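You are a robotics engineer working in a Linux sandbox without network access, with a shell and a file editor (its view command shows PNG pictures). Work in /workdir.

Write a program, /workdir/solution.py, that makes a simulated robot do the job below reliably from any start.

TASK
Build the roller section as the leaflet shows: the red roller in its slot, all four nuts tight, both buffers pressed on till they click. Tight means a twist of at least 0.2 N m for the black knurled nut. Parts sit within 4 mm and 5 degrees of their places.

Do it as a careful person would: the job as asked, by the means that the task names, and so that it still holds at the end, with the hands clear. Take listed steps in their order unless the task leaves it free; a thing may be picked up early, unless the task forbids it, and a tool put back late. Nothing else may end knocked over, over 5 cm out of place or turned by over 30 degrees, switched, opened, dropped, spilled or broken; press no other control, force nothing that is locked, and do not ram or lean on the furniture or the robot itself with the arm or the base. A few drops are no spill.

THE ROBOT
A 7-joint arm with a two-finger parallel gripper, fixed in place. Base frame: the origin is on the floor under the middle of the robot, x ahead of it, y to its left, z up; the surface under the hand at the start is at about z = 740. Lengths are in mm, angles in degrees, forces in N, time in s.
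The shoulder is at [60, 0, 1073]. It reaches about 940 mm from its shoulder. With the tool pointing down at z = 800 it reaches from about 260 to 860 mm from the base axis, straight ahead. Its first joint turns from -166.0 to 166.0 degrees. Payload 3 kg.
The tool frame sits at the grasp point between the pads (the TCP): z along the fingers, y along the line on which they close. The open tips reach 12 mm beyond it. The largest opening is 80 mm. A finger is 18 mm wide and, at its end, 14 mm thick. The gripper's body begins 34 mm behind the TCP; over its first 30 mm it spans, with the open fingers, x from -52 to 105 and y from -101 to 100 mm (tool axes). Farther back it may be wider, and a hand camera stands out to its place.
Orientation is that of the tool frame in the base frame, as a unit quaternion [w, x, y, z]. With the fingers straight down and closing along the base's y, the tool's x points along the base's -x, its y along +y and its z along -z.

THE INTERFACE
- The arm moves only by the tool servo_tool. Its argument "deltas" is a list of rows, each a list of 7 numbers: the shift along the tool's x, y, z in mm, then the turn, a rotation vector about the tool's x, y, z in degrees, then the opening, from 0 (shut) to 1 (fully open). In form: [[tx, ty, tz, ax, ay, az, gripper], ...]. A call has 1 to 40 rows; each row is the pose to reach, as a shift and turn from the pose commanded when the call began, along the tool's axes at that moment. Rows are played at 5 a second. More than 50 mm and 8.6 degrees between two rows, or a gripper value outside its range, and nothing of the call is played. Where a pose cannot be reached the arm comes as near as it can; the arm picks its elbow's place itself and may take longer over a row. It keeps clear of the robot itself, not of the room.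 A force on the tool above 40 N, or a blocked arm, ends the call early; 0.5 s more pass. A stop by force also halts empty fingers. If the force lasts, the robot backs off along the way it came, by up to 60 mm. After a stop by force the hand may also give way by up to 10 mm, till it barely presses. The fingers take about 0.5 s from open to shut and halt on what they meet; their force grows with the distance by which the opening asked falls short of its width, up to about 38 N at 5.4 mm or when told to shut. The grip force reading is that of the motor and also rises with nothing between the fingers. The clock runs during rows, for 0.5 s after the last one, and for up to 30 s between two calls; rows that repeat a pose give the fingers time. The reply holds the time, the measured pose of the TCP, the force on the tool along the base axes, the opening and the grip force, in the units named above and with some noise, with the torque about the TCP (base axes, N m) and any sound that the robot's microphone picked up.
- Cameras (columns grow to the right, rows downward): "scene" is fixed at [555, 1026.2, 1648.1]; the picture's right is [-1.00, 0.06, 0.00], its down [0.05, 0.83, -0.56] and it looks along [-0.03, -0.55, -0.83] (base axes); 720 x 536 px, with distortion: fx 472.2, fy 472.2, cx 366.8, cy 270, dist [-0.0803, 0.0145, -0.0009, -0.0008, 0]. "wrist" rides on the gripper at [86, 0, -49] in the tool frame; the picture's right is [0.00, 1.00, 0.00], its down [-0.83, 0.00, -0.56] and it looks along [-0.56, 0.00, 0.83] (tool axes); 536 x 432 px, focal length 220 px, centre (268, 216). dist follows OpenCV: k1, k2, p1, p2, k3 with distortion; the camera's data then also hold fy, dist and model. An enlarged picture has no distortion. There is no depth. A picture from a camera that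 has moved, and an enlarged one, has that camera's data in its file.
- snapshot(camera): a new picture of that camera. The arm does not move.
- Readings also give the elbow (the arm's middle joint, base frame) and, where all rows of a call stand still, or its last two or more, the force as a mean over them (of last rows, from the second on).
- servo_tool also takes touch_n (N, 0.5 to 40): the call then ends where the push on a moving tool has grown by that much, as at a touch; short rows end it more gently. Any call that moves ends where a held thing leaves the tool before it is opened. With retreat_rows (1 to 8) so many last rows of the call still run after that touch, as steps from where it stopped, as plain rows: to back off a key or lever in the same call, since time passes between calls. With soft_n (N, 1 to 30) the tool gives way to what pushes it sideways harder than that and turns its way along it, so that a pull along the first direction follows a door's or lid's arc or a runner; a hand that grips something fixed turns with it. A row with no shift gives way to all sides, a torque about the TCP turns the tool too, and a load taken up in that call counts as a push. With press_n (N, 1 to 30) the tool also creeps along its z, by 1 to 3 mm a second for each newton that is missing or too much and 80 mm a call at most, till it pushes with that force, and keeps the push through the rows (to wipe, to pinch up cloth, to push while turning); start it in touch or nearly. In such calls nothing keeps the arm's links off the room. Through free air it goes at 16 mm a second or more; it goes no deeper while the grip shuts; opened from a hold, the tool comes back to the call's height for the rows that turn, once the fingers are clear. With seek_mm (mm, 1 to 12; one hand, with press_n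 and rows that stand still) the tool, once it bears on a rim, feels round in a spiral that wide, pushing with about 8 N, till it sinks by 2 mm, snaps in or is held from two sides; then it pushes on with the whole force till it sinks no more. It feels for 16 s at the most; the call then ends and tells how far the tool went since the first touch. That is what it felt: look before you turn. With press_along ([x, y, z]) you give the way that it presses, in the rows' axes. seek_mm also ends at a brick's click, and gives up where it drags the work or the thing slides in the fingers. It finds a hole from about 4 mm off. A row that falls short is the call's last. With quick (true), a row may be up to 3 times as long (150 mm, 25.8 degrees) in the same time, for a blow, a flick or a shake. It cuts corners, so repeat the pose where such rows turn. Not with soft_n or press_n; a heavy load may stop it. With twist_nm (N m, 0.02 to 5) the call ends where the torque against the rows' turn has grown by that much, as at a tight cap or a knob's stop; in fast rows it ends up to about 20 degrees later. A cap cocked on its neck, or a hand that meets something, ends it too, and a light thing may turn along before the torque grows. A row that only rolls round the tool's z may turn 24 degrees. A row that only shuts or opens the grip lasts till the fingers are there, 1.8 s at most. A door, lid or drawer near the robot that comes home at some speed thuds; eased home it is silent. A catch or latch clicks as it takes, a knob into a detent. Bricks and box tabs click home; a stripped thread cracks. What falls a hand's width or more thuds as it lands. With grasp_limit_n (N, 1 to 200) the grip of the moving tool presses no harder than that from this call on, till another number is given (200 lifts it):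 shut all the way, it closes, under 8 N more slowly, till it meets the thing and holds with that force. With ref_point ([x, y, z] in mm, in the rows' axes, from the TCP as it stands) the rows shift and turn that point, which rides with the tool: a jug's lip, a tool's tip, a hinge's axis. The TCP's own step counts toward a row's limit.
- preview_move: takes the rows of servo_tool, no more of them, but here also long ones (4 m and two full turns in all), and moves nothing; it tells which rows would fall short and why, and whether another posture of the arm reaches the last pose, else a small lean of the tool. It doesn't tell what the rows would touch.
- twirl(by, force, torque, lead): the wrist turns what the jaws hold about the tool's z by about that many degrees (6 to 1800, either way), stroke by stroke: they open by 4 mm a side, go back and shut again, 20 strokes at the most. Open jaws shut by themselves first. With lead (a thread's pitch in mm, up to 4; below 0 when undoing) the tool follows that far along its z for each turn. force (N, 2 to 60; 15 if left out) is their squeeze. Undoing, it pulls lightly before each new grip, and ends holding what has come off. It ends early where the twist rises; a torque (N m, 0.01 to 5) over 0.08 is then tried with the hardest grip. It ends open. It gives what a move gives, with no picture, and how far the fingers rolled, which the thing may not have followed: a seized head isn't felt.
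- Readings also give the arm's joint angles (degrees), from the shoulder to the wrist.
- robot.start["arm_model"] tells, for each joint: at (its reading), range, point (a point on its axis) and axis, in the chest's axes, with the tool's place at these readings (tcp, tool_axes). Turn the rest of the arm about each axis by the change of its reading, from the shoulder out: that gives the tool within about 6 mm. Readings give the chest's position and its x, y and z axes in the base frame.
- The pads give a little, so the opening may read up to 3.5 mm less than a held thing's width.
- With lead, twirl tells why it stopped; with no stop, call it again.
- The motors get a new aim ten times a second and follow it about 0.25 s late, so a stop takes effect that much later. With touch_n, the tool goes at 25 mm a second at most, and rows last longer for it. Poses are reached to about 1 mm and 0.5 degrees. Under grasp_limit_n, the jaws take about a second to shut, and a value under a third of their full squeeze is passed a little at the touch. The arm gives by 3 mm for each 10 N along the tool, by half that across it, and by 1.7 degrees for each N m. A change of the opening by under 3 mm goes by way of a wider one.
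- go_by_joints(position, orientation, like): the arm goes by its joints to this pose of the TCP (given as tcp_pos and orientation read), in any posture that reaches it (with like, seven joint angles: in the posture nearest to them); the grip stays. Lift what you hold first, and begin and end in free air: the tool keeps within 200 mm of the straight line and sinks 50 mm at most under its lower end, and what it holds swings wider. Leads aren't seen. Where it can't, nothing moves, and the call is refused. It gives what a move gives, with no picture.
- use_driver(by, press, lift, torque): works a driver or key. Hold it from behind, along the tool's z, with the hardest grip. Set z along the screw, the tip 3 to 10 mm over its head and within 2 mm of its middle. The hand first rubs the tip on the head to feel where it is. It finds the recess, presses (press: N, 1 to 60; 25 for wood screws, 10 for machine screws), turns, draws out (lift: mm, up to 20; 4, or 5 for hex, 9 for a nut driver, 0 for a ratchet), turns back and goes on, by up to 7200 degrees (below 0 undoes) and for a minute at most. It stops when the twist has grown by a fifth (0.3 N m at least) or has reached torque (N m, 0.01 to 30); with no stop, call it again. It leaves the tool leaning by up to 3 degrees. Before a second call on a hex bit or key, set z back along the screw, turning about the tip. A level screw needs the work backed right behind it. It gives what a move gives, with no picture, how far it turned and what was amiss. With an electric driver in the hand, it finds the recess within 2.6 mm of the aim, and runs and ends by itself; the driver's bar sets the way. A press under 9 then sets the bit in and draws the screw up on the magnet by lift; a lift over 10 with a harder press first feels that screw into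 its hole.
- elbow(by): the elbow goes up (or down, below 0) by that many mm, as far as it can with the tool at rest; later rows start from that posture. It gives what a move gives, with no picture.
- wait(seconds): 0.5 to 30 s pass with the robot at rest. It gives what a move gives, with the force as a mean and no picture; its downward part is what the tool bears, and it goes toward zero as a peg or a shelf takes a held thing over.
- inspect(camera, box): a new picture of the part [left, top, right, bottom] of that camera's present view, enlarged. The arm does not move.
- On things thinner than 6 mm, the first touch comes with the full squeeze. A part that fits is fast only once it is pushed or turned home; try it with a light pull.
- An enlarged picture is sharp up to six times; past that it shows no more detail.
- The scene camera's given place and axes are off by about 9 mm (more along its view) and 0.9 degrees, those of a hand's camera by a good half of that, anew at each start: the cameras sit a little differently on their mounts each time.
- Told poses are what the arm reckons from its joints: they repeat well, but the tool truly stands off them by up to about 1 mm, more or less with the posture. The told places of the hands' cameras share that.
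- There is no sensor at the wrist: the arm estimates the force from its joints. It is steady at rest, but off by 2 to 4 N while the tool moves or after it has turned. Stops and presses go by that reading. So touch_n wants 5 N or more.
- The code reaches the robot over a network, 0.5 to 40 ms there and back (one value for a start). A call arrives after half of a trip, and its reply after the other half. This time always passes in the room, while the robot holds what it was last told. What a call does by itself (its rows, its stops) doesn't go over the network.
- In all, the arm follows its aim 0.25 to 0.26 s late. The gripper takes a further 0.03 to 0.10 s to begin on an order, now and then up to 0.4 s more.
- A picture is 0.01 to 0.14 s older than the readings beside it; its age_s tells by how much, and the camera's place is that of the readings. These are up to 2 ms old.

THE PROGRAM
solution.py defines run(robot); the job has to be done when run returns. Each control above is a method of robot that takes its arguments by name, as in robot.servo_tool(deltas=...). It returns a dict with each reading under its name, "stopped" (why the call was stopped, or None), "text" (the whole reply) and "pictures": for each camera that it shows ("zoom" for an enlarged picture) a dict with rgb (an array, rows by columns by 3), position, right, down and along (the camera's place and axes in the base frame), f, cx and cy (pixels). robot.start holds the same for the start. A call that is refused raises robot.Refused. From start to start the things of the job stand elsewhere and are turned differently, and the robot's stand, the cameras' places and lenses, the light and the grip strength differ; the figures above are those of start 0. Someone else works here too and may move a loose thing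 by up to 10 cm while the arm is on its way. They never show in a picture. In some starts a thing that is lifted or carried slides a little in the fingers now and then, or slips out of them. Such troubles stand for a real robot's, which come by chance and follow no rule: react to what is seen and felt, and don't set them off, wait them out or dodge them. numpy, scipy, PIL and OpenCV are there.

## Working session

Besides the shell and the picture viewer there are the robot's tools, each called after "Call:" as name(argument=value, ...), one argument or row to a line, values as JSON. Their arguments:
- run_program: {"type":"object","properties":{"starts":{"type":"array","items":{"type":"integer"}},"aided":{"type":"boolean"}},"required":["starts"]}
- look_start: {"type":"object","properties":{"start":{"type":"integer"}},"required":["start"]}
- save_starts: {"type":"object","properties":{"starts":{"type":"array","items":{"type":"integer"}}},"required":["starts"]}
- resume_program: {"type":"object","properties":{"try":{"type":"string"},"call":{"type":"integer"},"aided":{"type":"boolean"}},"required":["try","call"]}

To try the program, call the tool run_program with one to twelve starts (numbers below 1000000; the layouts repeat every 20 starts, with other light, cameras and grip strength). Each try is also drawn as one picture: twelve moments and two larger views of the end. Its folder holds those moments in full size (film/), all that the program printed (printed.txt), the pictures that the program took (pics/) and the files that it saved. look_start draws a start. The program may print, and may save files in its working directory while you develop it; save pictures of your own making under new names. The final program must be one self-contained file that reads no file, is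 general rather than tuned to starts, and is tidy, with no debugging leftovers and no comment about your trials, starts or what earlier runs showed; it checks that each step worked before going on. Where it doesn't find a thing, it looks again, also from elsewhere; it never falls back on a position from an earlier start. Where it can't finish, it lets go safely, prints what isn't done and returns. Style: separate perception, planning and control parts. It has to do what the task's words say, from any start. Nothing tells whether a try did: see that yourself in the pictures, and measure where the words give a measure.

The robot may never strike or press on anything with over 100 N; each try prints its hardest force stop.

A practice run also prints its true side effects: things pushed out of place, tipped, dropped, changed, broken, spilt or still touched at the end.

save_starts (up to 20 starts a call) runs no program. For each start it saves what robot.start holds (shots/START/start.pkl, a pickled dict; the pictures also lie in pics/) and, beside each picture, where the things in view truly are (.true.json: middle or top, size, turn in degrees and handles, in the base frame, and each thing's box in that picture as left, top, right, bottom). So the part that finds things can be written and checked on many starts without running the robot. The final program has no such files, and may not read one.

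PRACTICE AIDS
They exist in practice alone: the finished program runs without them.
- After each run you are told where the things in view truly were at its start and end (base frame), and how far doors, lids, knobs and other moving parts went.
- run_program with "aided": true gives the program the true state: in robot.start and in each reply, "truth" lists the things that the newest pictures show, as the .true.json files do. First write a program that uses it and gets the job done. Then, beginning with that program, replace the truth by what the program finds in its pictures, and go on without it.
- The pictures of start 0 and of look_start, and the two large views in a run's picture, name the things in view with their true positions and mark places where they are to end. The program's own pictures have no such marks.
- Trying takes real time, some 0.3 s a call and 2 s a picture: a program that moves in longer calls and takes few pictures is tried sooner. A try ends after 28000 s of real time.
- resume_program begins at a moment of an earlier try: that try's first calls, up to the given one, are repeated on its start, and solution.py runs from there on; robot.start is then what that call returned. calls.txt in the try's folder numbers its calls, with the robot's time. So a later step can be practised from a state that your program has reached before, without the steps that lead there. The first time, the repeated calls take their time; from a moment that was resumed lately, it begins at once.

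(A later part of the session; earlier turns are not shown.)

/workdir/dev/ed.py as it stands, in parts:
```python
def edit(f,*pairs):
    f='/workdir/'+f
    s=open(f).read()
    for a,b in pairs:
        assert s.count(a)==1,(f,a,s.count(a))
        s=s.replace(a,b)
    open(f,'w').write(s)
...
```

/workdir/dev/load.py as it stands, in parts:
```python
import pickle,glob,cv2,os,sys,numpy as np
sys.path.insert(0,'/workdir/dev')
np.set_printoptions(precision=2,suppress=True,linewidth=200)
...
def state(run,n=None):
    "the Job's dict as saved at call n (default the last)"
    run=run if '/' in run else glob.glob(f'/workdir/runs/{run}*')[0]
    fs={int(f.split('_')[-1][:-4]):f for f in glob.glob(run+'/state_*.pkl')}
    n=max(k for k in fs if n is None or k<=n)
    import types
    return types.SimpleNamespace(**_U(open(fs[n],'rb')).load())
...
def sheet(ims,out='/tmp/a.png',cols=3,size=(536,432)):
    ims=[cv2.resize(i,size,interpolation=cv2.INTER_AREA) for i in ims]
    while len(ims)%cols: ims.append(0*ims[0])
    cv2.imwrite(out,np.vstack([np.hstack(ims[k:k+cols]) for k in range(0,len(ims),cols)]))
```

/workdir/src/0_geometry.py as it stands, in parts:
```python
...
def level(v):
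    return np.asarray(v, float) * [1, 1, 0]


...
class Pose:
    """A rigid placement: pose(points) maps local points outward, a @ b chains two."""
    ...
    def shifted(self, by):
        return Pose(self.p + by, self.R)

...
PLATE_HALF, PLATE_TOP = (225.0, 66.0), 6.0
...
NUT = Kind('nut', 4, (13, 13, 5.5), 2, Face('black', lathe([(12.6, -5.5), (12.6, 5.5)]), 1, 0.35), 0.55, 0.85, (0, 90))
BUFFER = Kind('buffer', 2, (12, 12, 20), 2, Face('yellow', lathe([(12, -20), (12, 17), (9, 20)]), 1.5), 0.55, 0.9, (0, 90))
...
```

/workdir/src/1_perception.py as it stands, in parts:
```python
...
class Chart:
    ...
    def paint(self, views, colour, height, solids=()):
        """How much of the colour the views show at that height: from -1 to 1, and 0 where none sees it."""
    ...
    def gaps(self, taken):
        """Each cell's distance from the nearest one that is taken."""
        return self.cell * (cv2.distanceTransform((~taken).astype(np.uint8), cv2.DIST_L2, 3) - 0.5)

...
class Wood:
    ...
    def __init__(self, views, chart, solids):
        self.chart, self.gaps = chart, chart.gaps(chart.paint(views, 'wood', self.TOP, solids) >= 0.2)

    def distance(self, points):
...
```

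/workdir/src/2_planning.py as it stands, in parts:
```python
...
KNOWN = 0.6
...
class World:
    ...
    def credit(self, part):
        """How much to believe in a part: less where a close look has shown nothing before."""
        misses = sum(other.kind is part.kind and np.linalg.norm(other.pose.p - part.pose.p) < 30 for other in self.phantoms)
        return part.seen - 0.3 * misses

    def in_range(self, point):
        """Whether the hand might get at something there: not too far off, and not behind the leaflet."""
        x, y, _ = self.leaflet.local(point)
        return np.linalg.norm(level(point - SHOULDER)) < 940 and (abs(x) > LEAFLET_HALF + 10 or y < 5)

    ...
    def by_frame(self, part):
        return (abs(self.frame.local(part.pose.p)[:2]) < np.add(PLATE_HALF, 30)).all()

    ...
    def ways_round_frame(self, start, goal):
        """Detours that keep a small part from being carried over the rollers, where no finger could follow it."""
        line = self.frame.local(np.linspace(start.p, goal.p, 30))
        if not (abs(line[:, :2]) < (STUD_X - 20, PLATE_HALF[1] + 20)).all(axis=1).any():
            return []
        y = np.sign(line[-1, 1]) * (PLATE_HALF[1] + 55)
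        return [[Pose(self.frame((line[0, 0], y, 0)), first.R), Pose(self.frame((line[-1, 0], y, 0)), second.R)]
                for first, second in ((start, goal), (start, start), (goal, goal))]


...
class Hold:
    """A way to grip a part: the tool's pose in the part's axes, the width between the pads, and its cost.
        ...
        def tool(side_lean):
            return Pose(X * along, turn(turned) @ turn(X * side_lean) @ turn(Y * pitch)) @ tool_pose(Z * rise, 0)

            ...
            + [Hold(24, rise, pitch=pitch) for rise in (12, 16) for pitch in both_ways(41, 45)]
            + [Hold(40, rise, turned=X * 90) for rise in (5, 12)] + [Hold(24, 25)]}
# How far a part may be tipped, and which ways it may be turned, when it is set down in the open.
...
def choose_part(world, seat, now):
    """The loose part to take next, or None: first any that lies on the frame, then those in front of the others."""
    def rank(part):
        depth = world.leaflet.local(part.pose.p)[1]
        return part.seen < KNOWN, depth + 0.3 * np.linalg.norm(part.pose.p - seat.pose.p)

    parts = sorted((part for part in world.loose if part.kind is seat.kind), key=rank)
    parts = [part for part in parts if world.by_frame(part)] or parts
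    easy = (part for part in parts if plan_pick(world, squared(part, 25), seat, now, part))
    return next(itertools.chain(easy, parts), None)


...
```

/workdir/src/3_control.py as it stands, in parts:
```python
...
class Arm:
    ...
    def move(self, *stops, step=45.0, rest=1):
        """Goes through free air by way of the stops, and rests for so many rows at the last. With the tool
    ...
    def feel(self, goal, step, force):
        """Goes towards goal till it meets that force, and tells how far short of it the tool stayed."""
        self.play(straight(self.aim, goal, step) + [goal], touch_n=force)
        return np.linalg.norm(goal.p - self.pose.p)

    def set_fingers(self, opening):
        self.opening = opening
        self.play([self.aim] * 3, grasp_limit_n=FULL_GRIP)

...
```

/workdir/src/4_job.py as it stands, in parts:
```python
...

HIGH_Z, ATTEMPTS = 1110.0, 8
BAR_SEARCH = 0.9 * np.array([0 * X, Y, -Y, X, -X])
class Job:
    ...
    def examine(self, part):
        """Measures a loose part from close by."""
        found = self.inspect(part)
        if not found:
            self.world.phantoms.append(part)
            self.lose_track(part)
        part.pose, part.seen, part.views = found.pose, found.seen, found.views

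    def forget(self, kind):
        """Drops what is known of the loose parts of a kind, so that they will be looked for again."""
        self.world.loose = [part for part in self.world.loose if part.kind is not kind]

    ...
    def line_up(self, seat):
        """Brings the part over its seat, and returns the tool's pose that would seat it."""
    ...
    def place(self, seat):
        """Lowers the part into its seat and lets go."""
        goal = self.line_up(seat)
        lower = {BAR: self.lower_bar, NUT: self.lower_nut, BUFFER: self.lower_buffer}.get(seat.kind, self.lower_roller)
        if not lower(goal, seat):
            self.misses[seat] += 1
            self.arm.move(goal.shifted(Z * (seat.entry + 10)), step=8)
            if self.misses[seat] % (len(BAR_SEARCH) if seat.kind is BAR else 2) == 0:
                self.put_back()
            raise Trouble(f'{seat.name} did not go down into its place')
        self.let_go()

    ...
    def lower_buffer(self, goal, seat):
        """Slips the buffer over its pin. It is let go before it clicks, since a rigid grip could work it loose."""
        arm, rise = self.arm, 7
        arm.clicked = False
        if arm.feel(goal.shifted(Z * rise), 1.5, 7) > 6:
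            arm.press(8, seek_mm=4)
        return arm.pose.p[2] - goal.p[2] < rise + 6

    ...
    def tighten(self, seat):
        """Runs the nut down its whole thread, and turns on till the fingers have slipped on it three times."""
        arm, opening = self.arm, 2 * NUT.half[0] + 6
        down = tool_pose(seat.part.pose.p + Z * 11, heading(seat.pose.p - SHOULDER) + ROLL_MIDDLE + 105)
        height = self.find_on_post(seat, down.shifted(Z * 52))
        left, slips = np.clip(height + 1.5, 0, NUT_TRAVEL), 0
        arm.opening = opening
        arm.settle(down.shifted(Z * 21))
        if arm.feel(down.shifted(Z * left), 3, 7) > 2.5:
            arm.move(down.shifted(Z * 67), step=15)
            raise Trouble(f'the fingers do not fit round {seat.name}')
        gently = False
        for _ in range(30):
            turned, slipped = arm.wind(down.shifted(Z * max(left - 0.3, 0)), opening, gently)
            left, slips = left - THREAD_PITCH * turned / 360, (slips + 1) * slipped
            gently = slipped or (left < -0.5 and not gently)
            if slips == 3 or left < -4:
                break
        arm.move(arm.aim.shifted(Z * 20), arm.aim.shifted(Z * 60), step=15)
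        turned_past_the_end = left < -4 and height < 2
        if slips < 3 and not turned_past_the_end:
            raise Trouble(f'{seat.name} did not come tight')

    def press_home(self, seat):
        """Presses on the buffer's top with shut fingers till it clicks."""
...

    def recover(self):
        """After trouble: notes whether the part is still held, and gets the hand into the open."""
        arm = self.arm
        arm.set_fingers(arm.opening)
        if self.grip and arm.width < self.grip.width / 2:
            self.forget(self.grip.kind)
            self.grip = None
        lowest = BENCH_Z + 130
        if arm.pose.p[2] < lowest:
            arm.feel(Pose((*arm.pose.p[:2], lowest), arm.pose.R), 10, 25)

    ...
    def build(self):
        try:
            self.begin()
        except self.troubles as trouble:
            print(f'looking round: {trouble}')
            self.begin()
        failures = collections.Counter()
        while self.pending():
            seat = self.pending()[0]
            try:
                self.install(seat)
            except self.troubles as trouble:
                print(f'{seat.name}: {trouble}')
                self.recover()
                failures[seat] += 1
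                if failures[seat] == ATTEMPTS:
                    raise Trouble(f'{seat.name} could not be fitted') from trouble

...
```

```bash
cd /workdir && cat src/3_control.py && sed -n 70,175p src/4_job.py
```

```text
# ======================================================================================
# Control
# ======================================================================================

ROLL_STEP, STROKE = 23.9, 167.0
# The pads slip on a nut at about 0.0145 N m for each N of grip, so this grip tightens it well without harm.
WINDING_GRIP, FULL_GRIP = 30, 200


class Arm:
    """Moves the tool and keeps the latest readings. pose is where the tool is, aim where it was last told to be."""

    def __init__(self, robot):
        self.robot = robot
        self.opening, self.clicked = robot.start['gripper_width'], False
        self.note(robot.start)

    def note(self, reply):
        w, x, y, z = reply['orientation']
        self.aim = self.pose = self.reading = Pose(reply['tcp_pos'], Rotation.from_quat([x, y, z, w]).as_matrix())
        self.width, self.elbow = reply['gripper_width'], np.array(reply['elbow'])
        self.stopped = reply['stopped']
        for sound in re.findall(r'snap|click|pop', ' '.join(re.findall(r'heard:.*', reply['text']))):
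            self.clicked = sound != 'pop'

    def play(self, poses, **guards):
        """Plays the poses as rows and tells whether nothing stopped them."""
        while poses:
            rows = []
            for pose in poses[:40]:
                row = [*self.aim.local(pose.p), *rotvec(self.aim.R.T @ pose.R), min(self.opening / FULL_OPENING, 1)]
                if np.linalg.norm(row[3:6]) > 170:
                    break
                rows.append([float(value) for value in row])
            self.note(self.robot.servo_tool(deltas=rows, **guards))
            if self.stopped:
                return False
            last, poses = poses[len(rows) - 1], poses[len(rows):]
            if apart(self.pose, last) < 1.8:
                self.aim = last.shifted(0.25 * (self.pose.p - last.p)).turned(0.25 * rotvec(self.pose.R @ last.R.T))
        return True

    def move(self, *stops, step=45.0, rest=1):
        """Goes through free air by way of the stops, and rests for so many rows at the last. With the tool
        aslant the elbow drifts to the side, so then it is raised again every few rows."""
        aslant = max(angle_between(pose.z, -Z) for pose in (self.aim, *stops)) > 27
        poses = [pose for a, b in zip((self.aim, *stops), stops) for pose in straight(a, b, step, 6 if aslant else 8)]
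        poses += [stops[-1]] * rest
        batch = 12 if aslant else len(poses)
        for first in range(0, len(poses), batch):
            if first:
                self.raise_elbow()
            if not self.play(poses[first:first + batch]):
                raise Trouble(f'a move was stopped: {self.stopped}')
        if apart(self.pose, stops[-1]) > 12:
            raise Trouble('a move fell short')

    def settle(self, goal):
        """Goes to goal as exactly as the arm can."""
        for _ in range(2):
            self.move(goal, step=15, rest=2)
            if apart(self.pose, goal) < 1.2:
                break

    def feel(self, goal, step, force):
        """Goes towards goal till it meets that force, and tells how far short of it the tool stayed."""
        self.play(straight(self.aim, goal, step) + [goal], touch_n=force)
        return np.linalg.norm(goal.p - self.pose.p)

    def set_fingers(self, opening):
        self.opening = opening
        self.play([self.aim] * 3, grasp_limit_n=FULL_GRIP)

    def press(self, force, **search):
        """Pushes straight down with that force."""
        self.play([self.aim] * 8, press_n=force, press_along=(self.aim.R.T @ -Z).tolist(), **search)

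    def wind(self, start, opening, gently=False):
        """One clockwise stroke of the wrist: grips at start, turns, opens and turns back. Returns how far it
        turned and, for a gentle stroke, whether the pads rode up on the knurls of a nut that would not follow."""
        self.opening, slipped = 0, False
        self.play([start] * 3, grasp_limit_n=WINDING_GRIP)
        if gently:
            widths = [self.width]
            while len(widths) < 20 and not slipped:
                self.roll([3])
                widths.append(self.width)
                slipped = min(widths[-2:]) - min(widths) > 0.25
            self.roll(np.linspace(0, 1.3 * KNURL_PITCH, 8))
        else:
            self.roll([*np.arange(ROLL_STEP, STROKE, ROLL_STEP), STROKE], twist_nm=1.0)
        turned, self.opening = wrap(heading(start.x) - heading(self.aim.x), 90), opening
        if not self.roll([0, *np.linspace(0, -turned, int(abs(turned) / ROLL_STEP) + 2)]):
            raise Trouble(f'a move was stopped: {self.stopped}')
        return turned, slipped

    def roll(self, angles, **guards):
        return self.play([self.aim @ Pose(R=turn(Z * angle)) for angle in angles], **guards)

    def raise_elbow(self):
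        """Brings the elbow back up if it has drifted to the side."""
        model = posture(self.pose)
        if model and model[0][2] - self.elbow[2] > 6:
            self.note(self.robot.elbow(by=float(model[0][2] - self.elbow[2])))


class Eyes:
    """Takes pictures with the scene camera and the hand camera."""

    def __init__(self, robot, arm):
        self.robot, self.arm = robot, arm
        self.scene = Camera('scene', robot.start['pictures']['scene'])
        self.wrist = Camera('wrist', robot.start['pictures']['wrist'])
        self.wrist.learn_mount(self.wrist.picture, arm.reading)
        self.bench = np.array([r * bearing(a) + Z * BENCH_Z for r in range(500, 950, 30) for a in range(-60, 90, 3)])

    def view(self, camera, picture, weight=1.0):
        if camera.on_hand:
            camera.learn_mount(picture, self.arm.reading)
            self.arm.pose = camera.tool_at(picture)
        hand = hand_solids(self.arm.pose, self.arm.width)
        blockers = hand[:1] + hand[len(HAND_BODY):] if camera.on_hand else hand
        return View(camera, picture, told_pose(picture), blockers, weight)

    def look(self, camera):
        view = self.view(camera, self.robot.snapshot(camera=camera.name)['pictures'][camera.name])
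        view.balance(self.bench)
        return view

    def zoom(self, camera, points, weight=1.0):
        """An enlarged view of the points and a little round them, in a list that is empty if they are out of sight."""
        told = (self.arm.pose @ camera.mount).shifted(camera.offset) if camera.on_hand else told_pose(camera.picture)
        whole = View(camera, camera.picture, told, [])
        points = points[whole.shows(points)]
        if not len(points):
            return []
        pixels, border = whole.project(points), 14 * whole.scale(points)[:, None]
        low, high = (pixels - border).min(axis=0), (pixels + border).max(axis=0)
        size = whole.size * np.clip(((high - low) / whole.size).max(), 1 / 5.5, 1)
        corner = np.clip((low + high - size) / 2, 0, whole.size - size)
        box = [int(value) for value in (*corner, *(corner + size))]
        return [self.view(camera, self.robot.inspect(camera=camera.name, box=box)['pictures']['zoom'], weight)]
        return views

    def true_up_scene(self):
        eyes, frame = self.eyes, self.world.frame
        self.travel(overview_poses(frame, False)[0])
        views = [eyes.look(eyes.scene)]
        aim_scene(views[0], frame)
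        for end in (-1, 1):
            views += eyes.zoom(eyes.scene, frame(grid((30 * end, 225 * end), (-66, 66), (0, 50))))
        true_up_scene(views, frame)

    def read_leaflet(self):
        eyes, leaflet = self.eyes, self.world.leaflet
        panel = leaflet @ SHEET @ Pose(TOP_VIEW_MIDDLE)
        corners = panel(grid(*[(-half, half) for half in TOP_VIEW_HALF], (0,)))
        for back, rise in ((230, 200), (260, 240), (200, 170)):
            place = panel.p - back * leaflet.y + Z * rise
            self.travel(tool_pose(place, heading(place - SHOULDER) + 345))
            for camera in (eyes.wrist, eyes.scene):
                slot = read_red_slot(eyes.zoom(camera, corners), leaflet)
                if slot is not None:
                    return slot
        raise Trouble('the leaflet could not be read')

    def take_stock(self, views):
        """Notes where the loose parts and the wooden holders are."""
        world = self.world
        chart = Chart(world.frame, (620, 400), 3)
        world.loose = []
        for kind in KINDS:
            missing = kind.count - sum(part.kind is kind for part in world.fitted)
            world.loose += find_parts(views, kind, missing, chart, world)
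        from_above = [view for view in views if view.camera.on_hand]
        world.wood, world.spots = Wood(from_above, chart, world.solids()), open_spots(from_above, chart, world)

    def survey(self):
        """Looks over the whole bench again, every other time from other places."""
        self.surveys += 1
        views = self.overview(self.world.frame, self.surveys % 2 == 0)
        self.world.leaflet = find_leaflet(views, Chart(self.world.frame, (500, 500), 6)) or self.world.leaflet
        self.take_stock(views + [self.eyes.look(self.eyes.scene)])

    # ---- Moving about ----

    def travel(self, goal, step=45):
        arm = self.arm
        load = self.grip and self.grip.load()
        stops = self.world.route(arm.pose, goal, max(arm.width, arm.opening), load) if self.world else [goal]
        if stops:
            arm.move(*stops, step=min(step, 30) if load else step)
        arm.raise_elbow()

    def close_views(self, part):
        """Enlarged views of a part from where the hand is; a bar gets a whole view and one for each end."""
        eyes, corners = self.eyes, part.corners()
        if part.kind is not BAR:
            return eyes.zoom(eyes.wrist, corners)
        return [eyes.look(eyes.wrist), *[view for end in bar_ends(part) for view in eyes.zoom(eyes.wrist, end)]]

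    def locate(self, part, doubt):
        """The part as it is seen from where the hand is. The scene camera only helps with a bar's slope."""
        views = self.close_views(part)
        for end in bar_ends(part) if part.kind is BAR else ():
            views += self.eyes.zoom(self.eyes.scene, end, weight=0.03)
        return refit(views, part.kind, part.pose, doubt, self.world.solids(), WIDE)

    def inspect(self, part):
        """The part as it is seen from two places close by, or None."""
        world, views = self.world, []
        self.arm.opening = FULL_OPENING
        for tool in inspection_poses(world, part, self.arm.pose):
            self.travel(tool)
            views += self.close_views(part)
        found = measure(views, part, world) if views else None
        if not found or found.seen < part.kind.proof:
            return None
        found.views = views
        return found

    # ---- Picking up ----

    def fetch(self, seat):
        """Gets a part for the seat into the hand, or at least into a better place."""
        arm, world = self.arm, self.world
        if not any(part.kind is seat.kind for part in world.loose):
            self.survey()
        part = choose_part(world, seat, arm.pose)
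        if not part:
            raise Trouble(f'no loose {seat.kind.name} is in sight')
        self.examine(part)
        grasp = plan_pick(world, part, seat, arm.pose)
        if grasp:
            self.take(part, grasp)
        elif part.kind is BAR:
            self.pull_clear(part, seat)
        else:
            self.lay_in_the_open(part, seat)

    def take(self, part, grasp):
        arm = self.arm
        self.grasp(part, grasp)
        self.world.loose.remove(part)
        self.grip, self.picked_at = Grip(part.kind, grasp.hold.closed, grasp.hold.width), arm.pose
        arm.move(arm.pose.shifted(Z * 25), step=10)
        if part.kind is BAR:
            arm.move(arm.pose.shifted(Z * 45), step=20)
```

```bash
cd /workdir && cat dev/mk.sh dev/mkdrop.sh dev/drop.py dev/tr.sh dev/ed.py && ls dev runs backup
```

```text
#!/bin/bash
# usage: dev/mk.sh [run call] [stop_after_n_seats]
cd /workdir; ./build.sh dev/rec.py
if [ -n "$1" ] && [ "$1" != "-" ]; then echo "RESUME = ('$1', $2)" >> solution.py; fi
if [ -n "$3" ]; then cat >> solution.py <<F
_inst0 = Job.install
def _inst(self, seat):
    if len(self.world.fitted) >= $3: _save(self); raise SystemError('dev stop')
    return _inst0(self, seat)
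Job.install = _inst
F
fi
python3 -c "import ast;ast.parse(open('/workdir/solution.py').read())"
#!/bin/bash
# dev/mkdrop.sh "{'buffer':2}" "('buffer',)"
cd /workdir; dev/mk.sh; cat dev/drop.py >> solution.py; echo "DROPS, ONLY = $1, $2" >> solution.py


# ---- dev drop harness ----
import random as _rnd
_rnd.seed(None)
_drop = {'left': None, 'done': collections.Counter()}
_play0, _grasp0, _fetch1, _letgo0 = Arm.play, Job.grasp, Job.fetch, Job.let_go
def _fetch2(self, seat):
    _drop['seat'] = seat; _drop['left'] = None
    _fetch1(self, seat)
    if self.grip and _drop['done'][seat.name] < DROPS.get(seat.name.split()[0], 0):
        goal = plan_placing(self.world, seat, self.grip, self.arm.pose)
        n = len(self.world.route(self.arm.pose, goal.shifted(Z * (seat.entry + 19)), self.arm.width, self.grip.load()))
        _drop['left'] = _rnd.randint(0, 12 if seat.kind is BAR else n + 1)
def _play(self, poses, **guards):
    k = _drop['left']
    if k is None or 'touch_n' in guards and k > 0 and len(poses) <= k: 
        if k is not None: _drop['left'] = 0
        return _play0(self, poses, **guards)
    if k >= len(poses):
        _drop['left'] -= len(poses); return _play0(self, poses, **guards)
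    _drop['left'] = None; _drop['done'][_drop['seat'].name] += 1
    if k > 36: _play0(self, poses[:k - 5]); poses, k = poses[k - 5:], 5
    poses = (poses + poses[-1:] * 3)[:k + 2]
    rows = [[float(v) for v in (*self.aim.local(p.p), *rotvec(self.aim.R.T @ p.R), 0 if i < k else min((self.width + 12) / 80, 1))] for i, p in enumerate(poses)]
    self.note(self.robot.servo_tool(deltas=rows))
    print('DROP', _drop['seat'].name, 'at', poses[k].p.round())
    _play0(self, [self.aim] * 3)
    self.stopped = 'harness'
    return False
def _letgo(self):
    _drop['left'] = None; return _letgo0(self)
Arm.play, Job.fetch, Job.let_go = _play, _fetch2, _letgo
_seats0 = plan_seats
def plan_seats(world, slot):
    return [s for s in _seats0(world, slot) if s.name.split()[0] in ONLY]
_exam0 = Job.examine
def _exam(self, part):
    _exam0(self, part)
    if _drop['done'][_drop['seat'].name]: print('  found', part.kind.name, 'frame', self.world.frame.local(part.pose.p).round(), 'axes up', (part.pose.R.T @ Z).round(2), 'seen %.2f' % part.seen)
Job.examine = _exam
def _skip(self, seat):
    if seat.kind is NUT: self.world.fitted.append(seat.part); seat.part.pose = seat.pose
    else: _check0(self, seat)
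_check0 = Job.check
Job.tighten, Job.check = (lambda self, seat: None), _skip
ATTEMPTS = 6
#!/bin/bash
# dev/tr.sh run from-pattern lines
f=$(ls -d /workdir/runs/$1*|head -1)/trace.txt
sed -n "/$2/,\$p" $f | grep -v "== measure_grip" | grep -v "^~ find_parts" | sed -e "s/np.float64//g; s/array//g; s/'mean force: [^']*'//; s/\[\] *$//; s/{'touch_n': \([0-9]*\)}/T\1/; s/ q3=[-0-9]* q7=[-0-9]*//; s/\([0-9]\.[0-9][0-9]\)[0-9]*/\1/g; s/  */ /g" | cut -c1-${4:-190} | head -${3:-80}
def edit(f,*pairs):
    f='/workdir/'+f
    s=open(f).read()
    for a,b in pairs:
        assert s.count(a)==1,(f,a,s.count(a))
        s=s.replace(a,b)
    open(f,'w').write(s)
def between(f,a,b,new):
    f='/workdir/'+f
    s=open(f).read()
    assert s.count(a)==1,(a,s.count(a))
    i=s.index(a); j=s.index(b,i) if b else len(s)
    open(f,'w').write(s[:i]+new+s[j:])
backup:
src_016
src_017
src_019b
src_027

dev:
C.pkl
c1.py
c2.py
c3.py
c4.py
c5.py
c6.py
cal.py
d1.py
d2.py
d3.py
d4.py
d5.py
d6.py
drop.py
e1.py
e2.py
ed.py
f1.py
f2.py
fp.py
fp0.py
grips.sh
h1.py
lib0.py
lie.py
load.py
m1.py
m2.py
m3.py
m4.py
mk.sh
mkdrop.sh
mont.py
nuts.py
p1.py
p2.py
p3.py
p4.py
p5.py
p6.py
rec.py
slips.py
t1.py
tr.sh
v.py
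wind.py
x_nut.py

runs:
002_start6
003_start13
004_start1
005_start1
006_start1
007_start1
008_start1
009_start12
009_start13
009_start18
009_start19
010_start1
011_start1
012_start1
013_start1
014_start1
015_start1
016_start1
017_start0
017_start13
017_start15
017_start19
018_start13
019_start22
019_start23
019_start25
019_start27
019_start36
019_start38
020_start21
020_start24
020_start26
020_start28
020_start30
020_start31
020_start32
020_start34
020_start37
020_start42
020_start47
021_start47
022_start47
023_start47
024_start25
025_start25
026_start47
027_start44
027_start49
027_start53
027_start55
027_start56
027_start58
027_start59
027_start60
027_start62
027_start63
027_start65
027_start67
031_start21
031_start22
031_start23
031_start24
031_start25
031_start26
031_start27
031_start28
032_start21
032_start22
032_start23
032_start24
032_start25
032_start26
032_start27
032_start28
033_start21
033_start22
033_start23
033_start24
033_start25
033_start26
033_start27
033_start28
034_start21
034_start22
034_start23
034_start24
034_start25
034_start26
034_start27
034_start28
035_start21
035_start22
035_start23
035_start24
035_start25
035_start26
035_start27
035_start28
036_start21
036_start22
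036_start23
036_start24
036_start27
036_start28
```

```bash
cd /workdir && cp -r src backup/src_036 && cat > /tmp/e.py <<'E'
import sys; sys.path.insert(0,'/workdir/dev')
from ed import *
edit('src/1_perception.py',
("""        self.chart, self.gaps = chart, chart.gaps(chart.paint(views, 'wood', self.TOP, solids) >= 0.2)
""","""        wooden = (chart.paint(views, 'wood', self.TOP, solids) >= 0.2).astype(np.uint8)
        self.chart, self.gaps = chart, chart.gaps(cv2.morphologyEx(wooden, cv2.MORPH_OPEN, np.ones((2, 2))) > 0)
"""))
edit('src/2_planning.py',
("[Hold(40, rise, turned=X * 90) for rise in (5, 12)]","[Hold(40, rise, turned=X * 90) for rise in (5, 12, 16)]"),
("""        y = np.sign(line[-1, 1]) * (PLATE_HALF[1] + 55)
        return [[Pose(self.frame((line[0, 0], y, 0)), first.R), Pose(self.frame((line[-1, 0], y, 0)), second.R)]
                for first, second in ((start, goal), (start, start), (goal, goal))]
""","""        y = np.sign(line[-1, 1]) * (PLATE_HALF[1] + 45)
        corners = self.frame([(x, y, 0) for x in np.clip(line[[0, -1], 0], -245, 245)])
        return [[Pose(corner, tool.R) for corner, tool in zip(corners, tools)]
                for tools in ((start, goal), (start, start), (goal, goal))]
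"""),
("""    parts = [part for part in parts if world.by_frame(part)] or parts
""","""    parts = [part for part in parts if world.by_frame(part) and world.credit(part) > part.kind.sure] or parts
"""),
("""        return part.seen < KNOWN, depth + 0.3""","""        return world.credit(part) < KNOWN, depth + 0.3"""),
("""        \"\"\"How much to believe in a part: less where a close look has shown nothing before.\"\"\"
        misses = sum(other.kind is part.kind and np.linalg.norm(other.pose.p - part.pose.p) < 30 for other in self.phantoms)
        return part.seen - 0.3 * misses
""","""        \"\"\"How much to believe in a part: less where a close look has shown nothing before.\"\"\"
        misses = [other for other in self.phantoms if np.linalg.norm(other.pose.p - part.pose.p) < 30]
        return part.seen - 0.3 * sum(other.kind is part.kind for other in misses)

    def doubtful(self, part):
        \"\"\"Whether this is a nut that may only be imagined, as black on the dark frame easily is.\"\"\"
        return part.kind is NUT and self.by_frame(part) and part.seen < NUT.sure
"""),
("""        return world.credit(part) < KNOWN, depth + 0.3""","""        return world.credit(part) < KNOWN or world.doubtful(part), depth + 0.3"""))
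E
python3 /tmp/e.py; grep -n "Wood" -A8 src/1_perception.py | sed -n 1,14p; cat dev/fp0.py; cat dev/rec.py; cat dev/load.py
```

```text
407:class Wood:
408-    """Where the racks, the rest and the tray are."""
409-
410-    TOP = 12.0
411-
412-    def __init__(self, views, chart, solids):
413-        wooden = (chart.paint(views, 'wood', self.TOP, solids) >= 0.2).astype(np.uint8)
414-        self.chart, self.gaps = chart, chart.gaps(cv2.morphologyEx(wooden, cv2.MORPH_OPEN, np.ones((2, 2))) > 0)
415-
"offline: first stock-taking of runs, against the result used then"
from load import *
import time
def go(run):
    fs=sorted(int(f.split('_')[-1][:-4]) for f in glob.glob(run+'/state_*.pkl'))
    if not fs: return run
    st=state(run,fs[0]); log=load(run)[:fs[0]+1]
    _,D=all_views(log,{'scene':st.eyes.scene,'wrist':st.eyes.wrist},st.eyes.bench)
    views=[v for v in D.values() if v.camera.on_hand and not v.zoom][:3]+[[v for v in D.values() if not v.camera.on_hand and not v.zoom][-1]]
    world=st.world; old=world.loose; world.loose=[]; out=run[-11:]; t=time.time()
    for kind in KINDS:
        parts=find_parts(views,kind,kind.count,Chart(world.frame,(620,400),3),world); out+=' |'
        for p in parts:
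            d=min([np.linalg.norm(p.pose.p-o.pose.p) for o in old if o.kind is kind] or [999])
            out+=f' {p.seen:.2f}'+(f'(d{d:.0f} {world.frame.local(p.pose.p).round()})' if d>5 else '')
        if len(parts)<kind.count: out+=' MISSING'
    return out+' %.0fs'%(time.time()-t)
if __name__=='__main__':
    from multiprocessing import Pool
    with Pool(2) as p:
        for o in p.imap(go,sorted(glob.glob('/workdir/runs/027*')+glob.glob('/workdir/runs/020*'))): print(o)


# ---- dev recorder ----
import pickle as _pk, time as _time, traceback as _tb
np.set_printoptions(precision=2, suppress=True, linewidth=200)
_STD = ('clock', 'tcp_pos', 'orientation', 'force', 'moment', 'gripper_width', 'gripper_force', 'joint angles', 'elbow', 'chest position', 'chest axes')
_trace = open('trace.txt', 'w'); _print = print
def print(*a, **k):
    _print(*a, file=_trace, flush=True); _print(*a) if not str(a[0]).startswith(('   ', '~')) else None
class _Rec:
    def __init__(s, robot):
        s._r = robot; s.start = robot.start; s.Refused = robot.Refused; s.log = [('start', {}, s._slim(robot.start))]; s.t0 = _time.time()
    def _slim(s, r):
        r = dict(r); r['pictures'] = {k: {a: b for a, b in v.items() if a != 'rgb'} for k, v in r.get('pictures', {}).items()}; return r
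    def __getattr__(s, name):
        f = getattr(s._r, name)
        def call(**kw):
            r = f(**kw); s.log.append((name, kw, s._slim(r)))
            if name not in ('snapshot', 'inspect'):
                ex = [l for l in r['text'].split('\n') if l.split(':')[0] not in _STD and not l.startswith('joints allow') and not l.startswith('truth')]
                q = r.get('joint angles', [0] * 7)
                print(f"   #{len(s.log)-1} {name[:5]} n={len(kw.get('deltas', []))} { {k: v for k, v in kw.items() if k != 'deltas'} or ''} p={r.get("tcp_pos")} F={r.get("force")} M={r.get("moment")[2]} w={r.get('gripper_width')} q3={q[2]:.0f} q7={q[6]:.0f} t={r.get('clock')} {ex or ''}")
            return r
        return call
_run = run
def run(robot):
    global REC
    REC = _Rec(robot)
    try: _run(REC)
    except Exception: print(_tb.format_exc())
    finally:
        _pk.dump(REC.log, open('log.pkl', 'wb')); print('real time', _time.time() - REC.t0)


def _spy(name, show):
    f = globals()[name]
    def g(*a, **k):
        t = _time.time(); r = f(*a, **k)
        try: print('~', name, show(r, *a), '(%.1fs)' % (_time.time() - t))
        except Exception as e: print('~', name, 'spy', repr(e))
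        return r
    globals()[name] = g
def _pp(p): return f'{p.kind.name} {p.pose.p} x{p.pose.x} z{p.pose.z} seen {p.seen:.2f}'
def _pg(g): return g and f'tool {g.tool.p} yaw/lean {yaw_and_lean(g.tool)} open {g.opening} w {g.hold.width}'
_spy('find_parts', lambda r, *a: ''.join('\n~     ' + _pp(p) for p in r))
_spy('measure', lambda r, *a: _pp(r))
_spy('plan_pick', lambda r, *a: _pg(r))
_spy('plan_pull', lambda r, *a: r and (_pg(r[0]), [s.p for s in r[1]]))
_spy('fit_frame', lambda r, v, *a: (r[0].p, heading(r[0].x), r[1], v[0].camera.correction.p, rotvec(v[0].camera.correction.R)))
_spy('find_leaflet', lambda r, *a: r and (r.p, heading(r.x)))
def _spym(name, after=None):
    f = getattr(Job, name)
    def g(self, *a, **k):
        print('~ ==', name, getattr(a[0], 'name', '') if a else '', 'real %.0f' % (_time.time() - REC.t0)); r = f(self, *a, **k)
        if after: print('~', name, after(self))
        return r
    setattr(Job, name, g)
for _n in ('fetch', 'place', 'tighten', 'survey', 'pull_clear', 'put_back', 'recover', 'make_way', 'press_home'): _spym(_n)
_loc = Job.locate
def _locate(self, part, doubt):
    pose = part.pose; f = _loc(self, part, doubt)
    if not self.grip: print('~ locate', part.kind.name, f and (pose.local(f.pose.p), rotvec(pose.R.T @ f.pose.R), round(f.seen, 2)))
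    return f
Job.locate = _locate
_ll = Job.last_look
def _last(self, part, tool):
    t = _ll(self, part, tool); print('~ last look', t and t.p - tool.p); return t
Job.last_look = _last
_spym('measure_grip', lambda j: (j.grip.tool.inverse().p, rotvec(DOWN @ j.grip.tool.R.T), 'part', (j.arm.pose @ j.grip.tool.inverse()).p))

# state pickles for resuming
class _P(_pk.Pickler):
    def persistent_id(s, o):
        if isinstance(o, _Rec): return 'REC'
        if isinstance(o, type) and globals().get(o.__name__) is o and o.__name__ in _CLS: return o.__name__
        if isinstance(o, View): return 'Z'
        if isinstance(o, Kind): return next(k for k, v in globals().items() if v is o)
class _U(_pk.Unpickler):
    def persistent_load(s, n): return globals()[n]
_CLS = {k for k, v in list(globals().items()) if isinstance(v, type) and v.__module__ == Job.__module__}
_fetch0, _begin0, _tight0 = Job.fetch, Job.begin, Job.tighten
RESUME = None
def _save(job):
    n = len(REC.log) - 1 + (RESUME[1] if RESUME else 0)
    with open(f'state_{n}.pkl', 'wb') as f: _P(f).dump({k: v for k, v in job.__dict__.items() if k != 'troubles'})
    print('~ state', n)
def _fetch(self, seat):
    _save(self); return _fetch0(self, seat)
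def _begin(self):
    if not RESUME: return _begin0(self)
def _init(self, robot, _i=Job.__init__):
    if not RESUME: return _i(self, robot)
    import glob as _g
    self.__dict__.update(_U(open(_g.glob(f'/workdir/runs/{RESUME[0]}/state_{RESUME[1]}.pkl')[0], 'rb')).load())
    self.troubles = (Trouble, robot.Refused)
    self.arm.clicked = False
Job.fetch, Job.begin, Job.__init__ = _fetch, _begin, _init
import pickle,glob,cv2,os,sys,numpy as np
sys.path.insert(0,'/workdir/dev')
np.set_printoptions(precision=2,suppress=True,linewidth=200)
def src():
    g={}
    for f in sorted(glob.glob('/workdir/src/[0-9]*.py')): exec(compile(open(f).read(),f,'exec'),g)
    return g
def load(run):
    "log with the pictures put back"
    run=run if '/' in run else glob.glob(f'/workdir/runs/{run}*')[0]
    log=pickle.load(open(run+'/log.pkl','rb'))
    files=sorted(glob.glob(run+'/pics/*.png'))
    files=[f for f in files if not os.path.basename(f).startswith('000')]
    n0=sum(len(r['pictures']) for _,_,r in log[1:]); files=files[len(files)-n0:]
    for k,p in log[0][2]['pictures'].items():
        f=f'{run}/pics/000_{k}.png'
        if os.path.exists(f): p['rgb']=cv2.imread(f)[...,::-1].copy()
    it=iter(files)
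    for n,kw,r in log[1:]:
        for k,p in r['pictures'].items():
            f=next(it); assert f.endswith(k+'.png'),(f,k); p['rgb']=cv2.imread(f)[...,::-1].copy(); p['file']=f
    return log
G=src(); globals().update({k:v for k,v in G.items() if not k.startswith('__')})
def toolof(r):
    w,x,y,z=r['orientation']; return Pose(r['tcp_pos'],Rotation.from_quat([x,y,z,w]).as_matrix())
def trueframe(ang=135): return upright(turn(Z*(ang-90))@np.array([705,-85,740.]),ang)
def draw(view,items,reach=1.5,solids=(),up=1):
    "items: (pose,faces)"
    im=np.clip(view.rgb[...,::-1],0,255).astype(np.uint8).copy()
    if up!=1: im=cv2.resize(im,None,fx=up,fy=up)
    for pose,faces in items:
        t=Trace(view,pose,faces,solids,reach)
        pts=np.vstack([t.outline(pose,f)[0] for f in faces]); 
        if len(pts):
            pts=pose(pts); pts=pts[view.shows(pts,solids)]
            for p in (view.project(pts)+.5)*up-.5: cv2.circle(im,tuple((p*16).astype(int)),12,(0,0,255),-1,cv2.LINE_AA,4)
        e=t.misfit(pose,0)
        for p,k in zip((t.targets+.5)*up-.5,e): cv2.circle(im,tuple((p*16).astype(int)),12,(0,255,0) if abs(k)<4 else (255,0,255),-1,cv2.LINE_AA,4)
    return im
def all_views(log,cams=None,bench=None):
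    learn=cams is None
    if learn:
        cams={k:Camera(k,log[0][2]['pictures'][k]) for k in('scene','wrist')}; cams['wrist'].learn_mount(cams['wrist'].picture,toolof(log[0][2]))
    D={}; last=log[0][2]; tool=toolof(last)
    for i,(n,kw,r) in enumerate(log):
        if 'tcp_pos' in r: last=r; tool=toolof(r)
        if n in('snapshot','inspect'):
            cam=cams[kw['camera']]; pic=list(r['pictures'].values())[0]
            if cam.on_hand:
                if learn: cam.learn_mount(pic,toolof(last))
                tool=cam.tool_at(pic)
            hs=hand_solids(tool,last['gripper_width'])
            v=View(cam,pic,told_pose(pic), [hs[0]]+hs[-6:] if cam.name=='wrist' else hs)
            v.file=pic['file']; v.zoom=n=='inspect'; v.i=i; v.tool=tool; v.width=last['gripper_width']
            if n=='snapshot': v.balance(bench)
            D[i]=v
    return cams,D
class _U(pickle.Unpickler):
    def persistent_load(s,n): return None if n=='REC' else G[n]
def state(run,n=None):
    "the Job's dict as saved at call n (default the last)"
    run=run if '/' in run else glob.glob(f'/workdir/runs/{run}*')[0]
    fs={int(f.split('_')[-1][:-4]):f for f in glob.glob(run+'/state_*.pkl')}
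    n=max(k for k in fs if n is None or k<=n)
    import types
    return types.SimpleNamespace(**_U(open(fs[n],'rb')).load())
def replay(run,n=None):
    "state, views by call number (with the run's own calibration), log"
    st=state(run,n); log=load(run)
    _,D=all_views(log,{'scene':st.eyes.scene,'wrist':st.eyes.wrist},st.eyes.bench)
    return st,D,log
def sheet(ims,out='/tmp/a.png',cols=3,size=(536,432)):
    ims=[cv2.resize(i,size,interpolation=cv2.INTER_AREA) for i in ims]
    while len(ims)%cols: ims.append(0*ims[0])
    cv2.imwrite(out,np.vstack([np.hstack(ims[k:k+cols]) for k in range(0,len(ims),cols)]))
```

```bash
cd /workdir && sed -i 's/np.ones((2, 2))) > 0)/np.ones((3, 3))) > 0)/' src/1_perception.py && cd dev && cat > /tmp/w.py <<'E'
import sys; sys.path.insert(0,'/workdir/dev')
from load import *
ims=[]
for run in ('027_start44','027_start53','027_start58','027_start67','036_start21','036_start24'):
    run='/workdir/runs/'+run
    fs=sorted(int(f.split('_')[-1][:-4]) for f in glob.glob(run+'/state_*.pkl'))
    st=state(run,fs[0] if '027' in run else fs[-1]); w=(st.world.wood.gaps<0).astype(np.uint8)
    o=cv2.morphologyEx(w,cv2.MORPH_OPEN,np.ones((3,3)))
    ims.append(np.dstack([o*255,o*255,w*255]).transpose(1,0,2).copy())
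sheet(ims,cols=2,size=(620,400))
E
python3 /tmp/w.py
```

```text
(no output)
```

View /tmp/a.png

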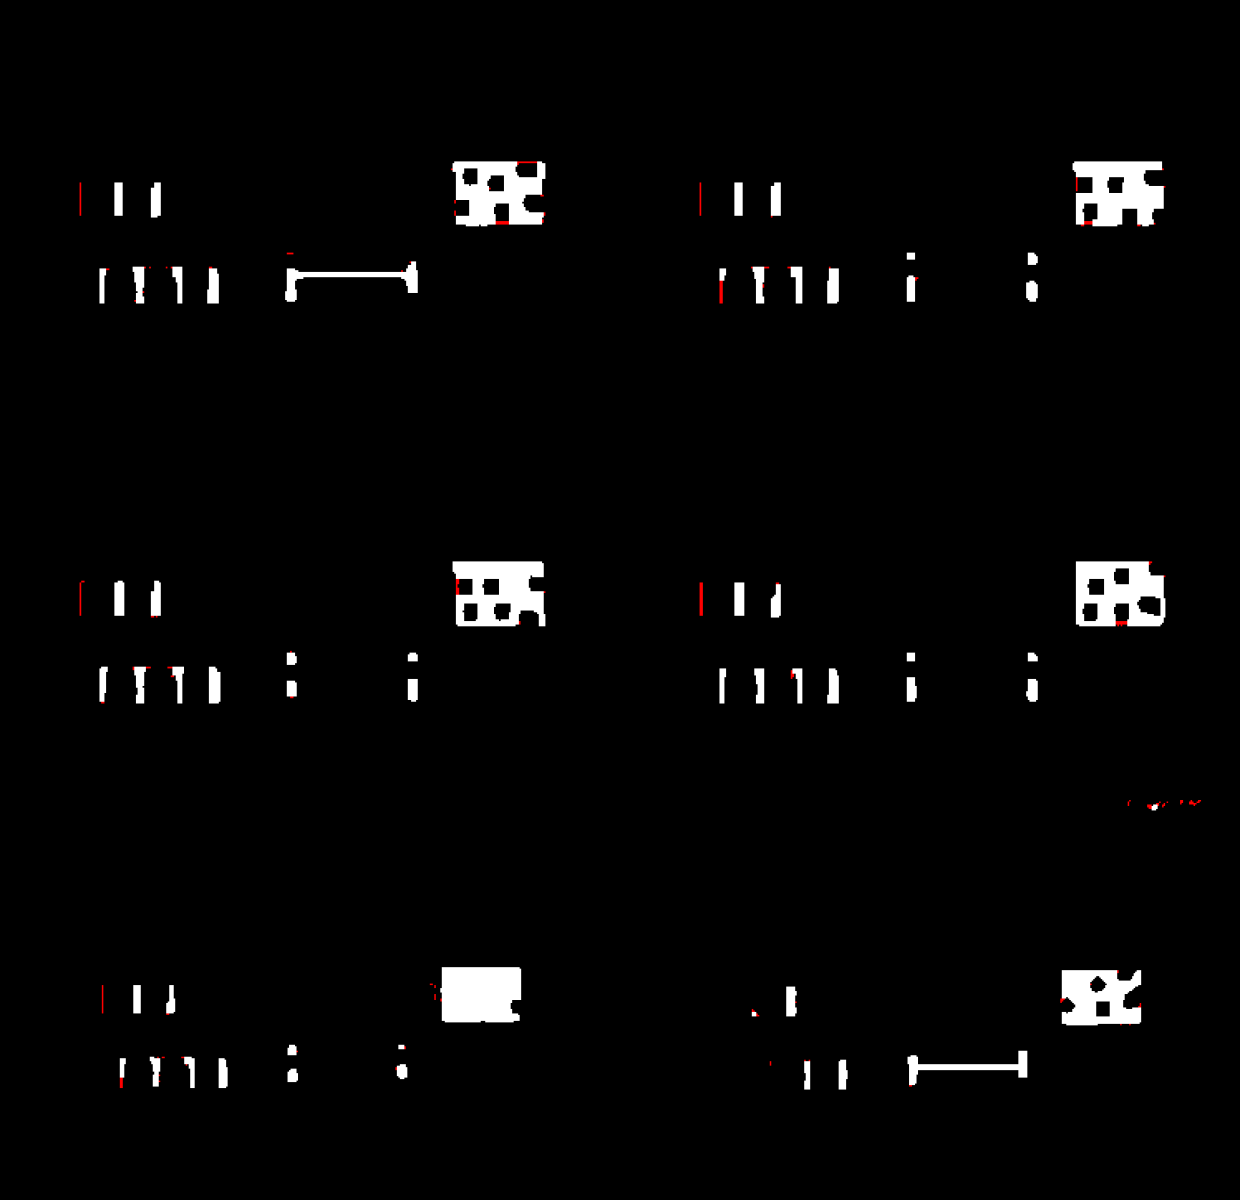

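```bash
cd /workdir && cat > /tmp/e.py <<'E'
import sys; sys.path.insert(0,'/workdir/dev')
from ed import *
edit('src/1_perception.py',
("""        wooden = (chart.paint(views, 'wood', self.TOP, solids) >= 0.2).astype(np.uint8)
        self.chart, self.gaps = chart, chart.gaps(cv2.morphologyEx(wooden, cv2.MORPH_OPEN, np.ones((3, 3))) > 0)
""","""        wooden = chart.paint(views, 'wood', self.TOP, solids) >= 0.2
        _, patches = cv2.connectedComponents(wooden.astype(np.uint8))
        specks = np.bincount(patches.ravel())[patches] < 12
        self.chart, self.gaps = chart, chart.gaps(wooden & ~specks)
"""))
edit('src/4_job.py',
("""        if not found:
            self.world.phantoms.append(part)
""","""        if not found or self.world.doubtful(found):
            self.world.phantoms.append(part)
"""),
("""        arm.move(arm.aim.shifted(Z * 20), arm.aim.shifted(Z * 60), step=15)
        turned_past_the_end = left < -4 and height < 2
        if slips < 3 and not turned_past_the_end:
            raise""","""        turned_past_the_end = left < -4 and height < 2
        tight = slips == 3 or (turned_past_the_end and arm.tug())
        arm.move(arm.aim.shifted(Z * 20), arm.aim.shifted(Z * 60), step=15)
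        if not tight:
            raise"""),
("""    def recover(self):
        \"\"\"After trouble: notes whether the part is still held, and gets the hand into the open.\"\"\"
        arm = self.arm
        arm.set_fingers(arm.opening)
        if self.grip and arm.width < self.grip.width / 2:
            self.forget(self.grip.kind)
            self.grip = None
""","""    def recover(self, seat):
        \"\"\"After trouble: notes whether the part is still held, and gets the hand into the open. A nut or buffer
        that was lost close by its post may have dropped onto it.\"\"\"
        arm = self.arm
        arm.set_fingers(arm.opening)
        if self.grip and arm.width < self.grip.width / 2:
            self.forget(self.grip.kind)
            self.grip = None
            if seat.kind in (NUT, BUFFER) and np.linalg.norm(level(arm.pose.p - seat.pose.p)) < 15:
                self.started = seat
"""),
("                self.recover()\n","                self.recover(seat)\n"),
("HIGH_Z, ATTEMPTS = 1110.0, 8","HIGH_Z, ATTEMPTS = 1110.0, 10"))
edit('src/3_control.py',
("""    def roll(self, angles""","""    def tug(self):
        \"\"\"Grips what is between the fingers, pulls lightly and lets go. Tells whether it held.\"\"\"
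        start, opening = self.aim, self.opening
        self.set_fingers(0)
        held = self.feel(start.shifted(Z * 8), 1, 7) > 3
        self.feel(start, 1, 7)
        self.set_fingers(opening)
        return held

    def roll(self, angles"""))
E
python3 /tmp/e.py && dev/mk.sh && sed -n '/def find_on_post/,/def press_home/p' src/4_job.py
```

```text
1928 solution.py
    def find_on_post(self, seat, over):
        """From the tool pose over, sees that the nut or buffer is on its stud or pin, and how high it still sits."""
        self.travel(over)
        found = self.locate(Part(seat.kind, seat.part.pose.shifted(Z * 4)), (0.7, 4, 3))
        off = found.pose.p - seat.part.pose.p
        self.started = seat if found.seen > 0.8 * seat.kind.proof and np.linalg.norm(level(off)) < 3 else None
        if not self.started:
            self.forget(seat.kind)
            raise Trouble(f'{seat.name} is not on its post')
        return off[2]

    def tighten(self, seat):
        """Runs the nut down its whole thread, and turns on till the fingers have slipped on it three times."""
        arm, opening = self.arm, 2 * NUT.half[0] + 6
        down = tool_pose(seat.part.pose.p + Z * 11, heading(seat.pose.p - SHOULDER) + ROLL_MIDDLE + 105)
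        height = self.find_on_post(seat, down.shifted(Z * 52))
        left, slips = np.clip(height + 1.5, 0, NUT_TRAVEL), 0
        arm.opening = opening
        arm.settle(down.shifted(Z * 21))
        if arm.feel(down.shifted(Z * left), 3, 7) > 2.5:
            arm.move(down.shifted(Z * 67), step=15)
            raise Trouble(f'the fingers do not fit round {seat.name}')
        gently = False
        for _ in range(30):
            turned, slipped = arm.wind(down.shifted(Z * max(left - 0.3, 0)), opening, gently)
            left, slips = left - THREAD_PITCH * turned / 360, (slips + 1) * slipped
            gently = slipped or (left < -0.5 and not gently)
            if slips == 3 or left < -4:
                break
        turned_past_the_end = left < -4 and height < 2
        tight = slips == 3 or (turned_past_the_end and arm.tug())
        arm.move(arm.aim.shifted(Z * 20), arm.aim.shifted(Z * 60), step=15)
        if not tight:
            raise Trouble(f'{seat.name} did not come tight')

    def press_home(self, seat):
```

```bash
cd /workdir && cat > /tmp/e.py <<'E'
import sys; sys.path.insert(0,'/workdir/dev')
from ed import *
edit('src/4_job.py',
("""        arm.clicked = False
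        if arm.feel(goal.shifted(Z * rise)""","""        if arm.feel(goal.shifted(Z * rise)"""),
("""        goal = self.line_up(seat)
        lower =""","""        self.arm.clicked = False
        goal = self.line_up(seat)
        lower ="""))
E
python3 /tmp/e.py && dev/mk.sh
```

```text
1928 solution.py
```

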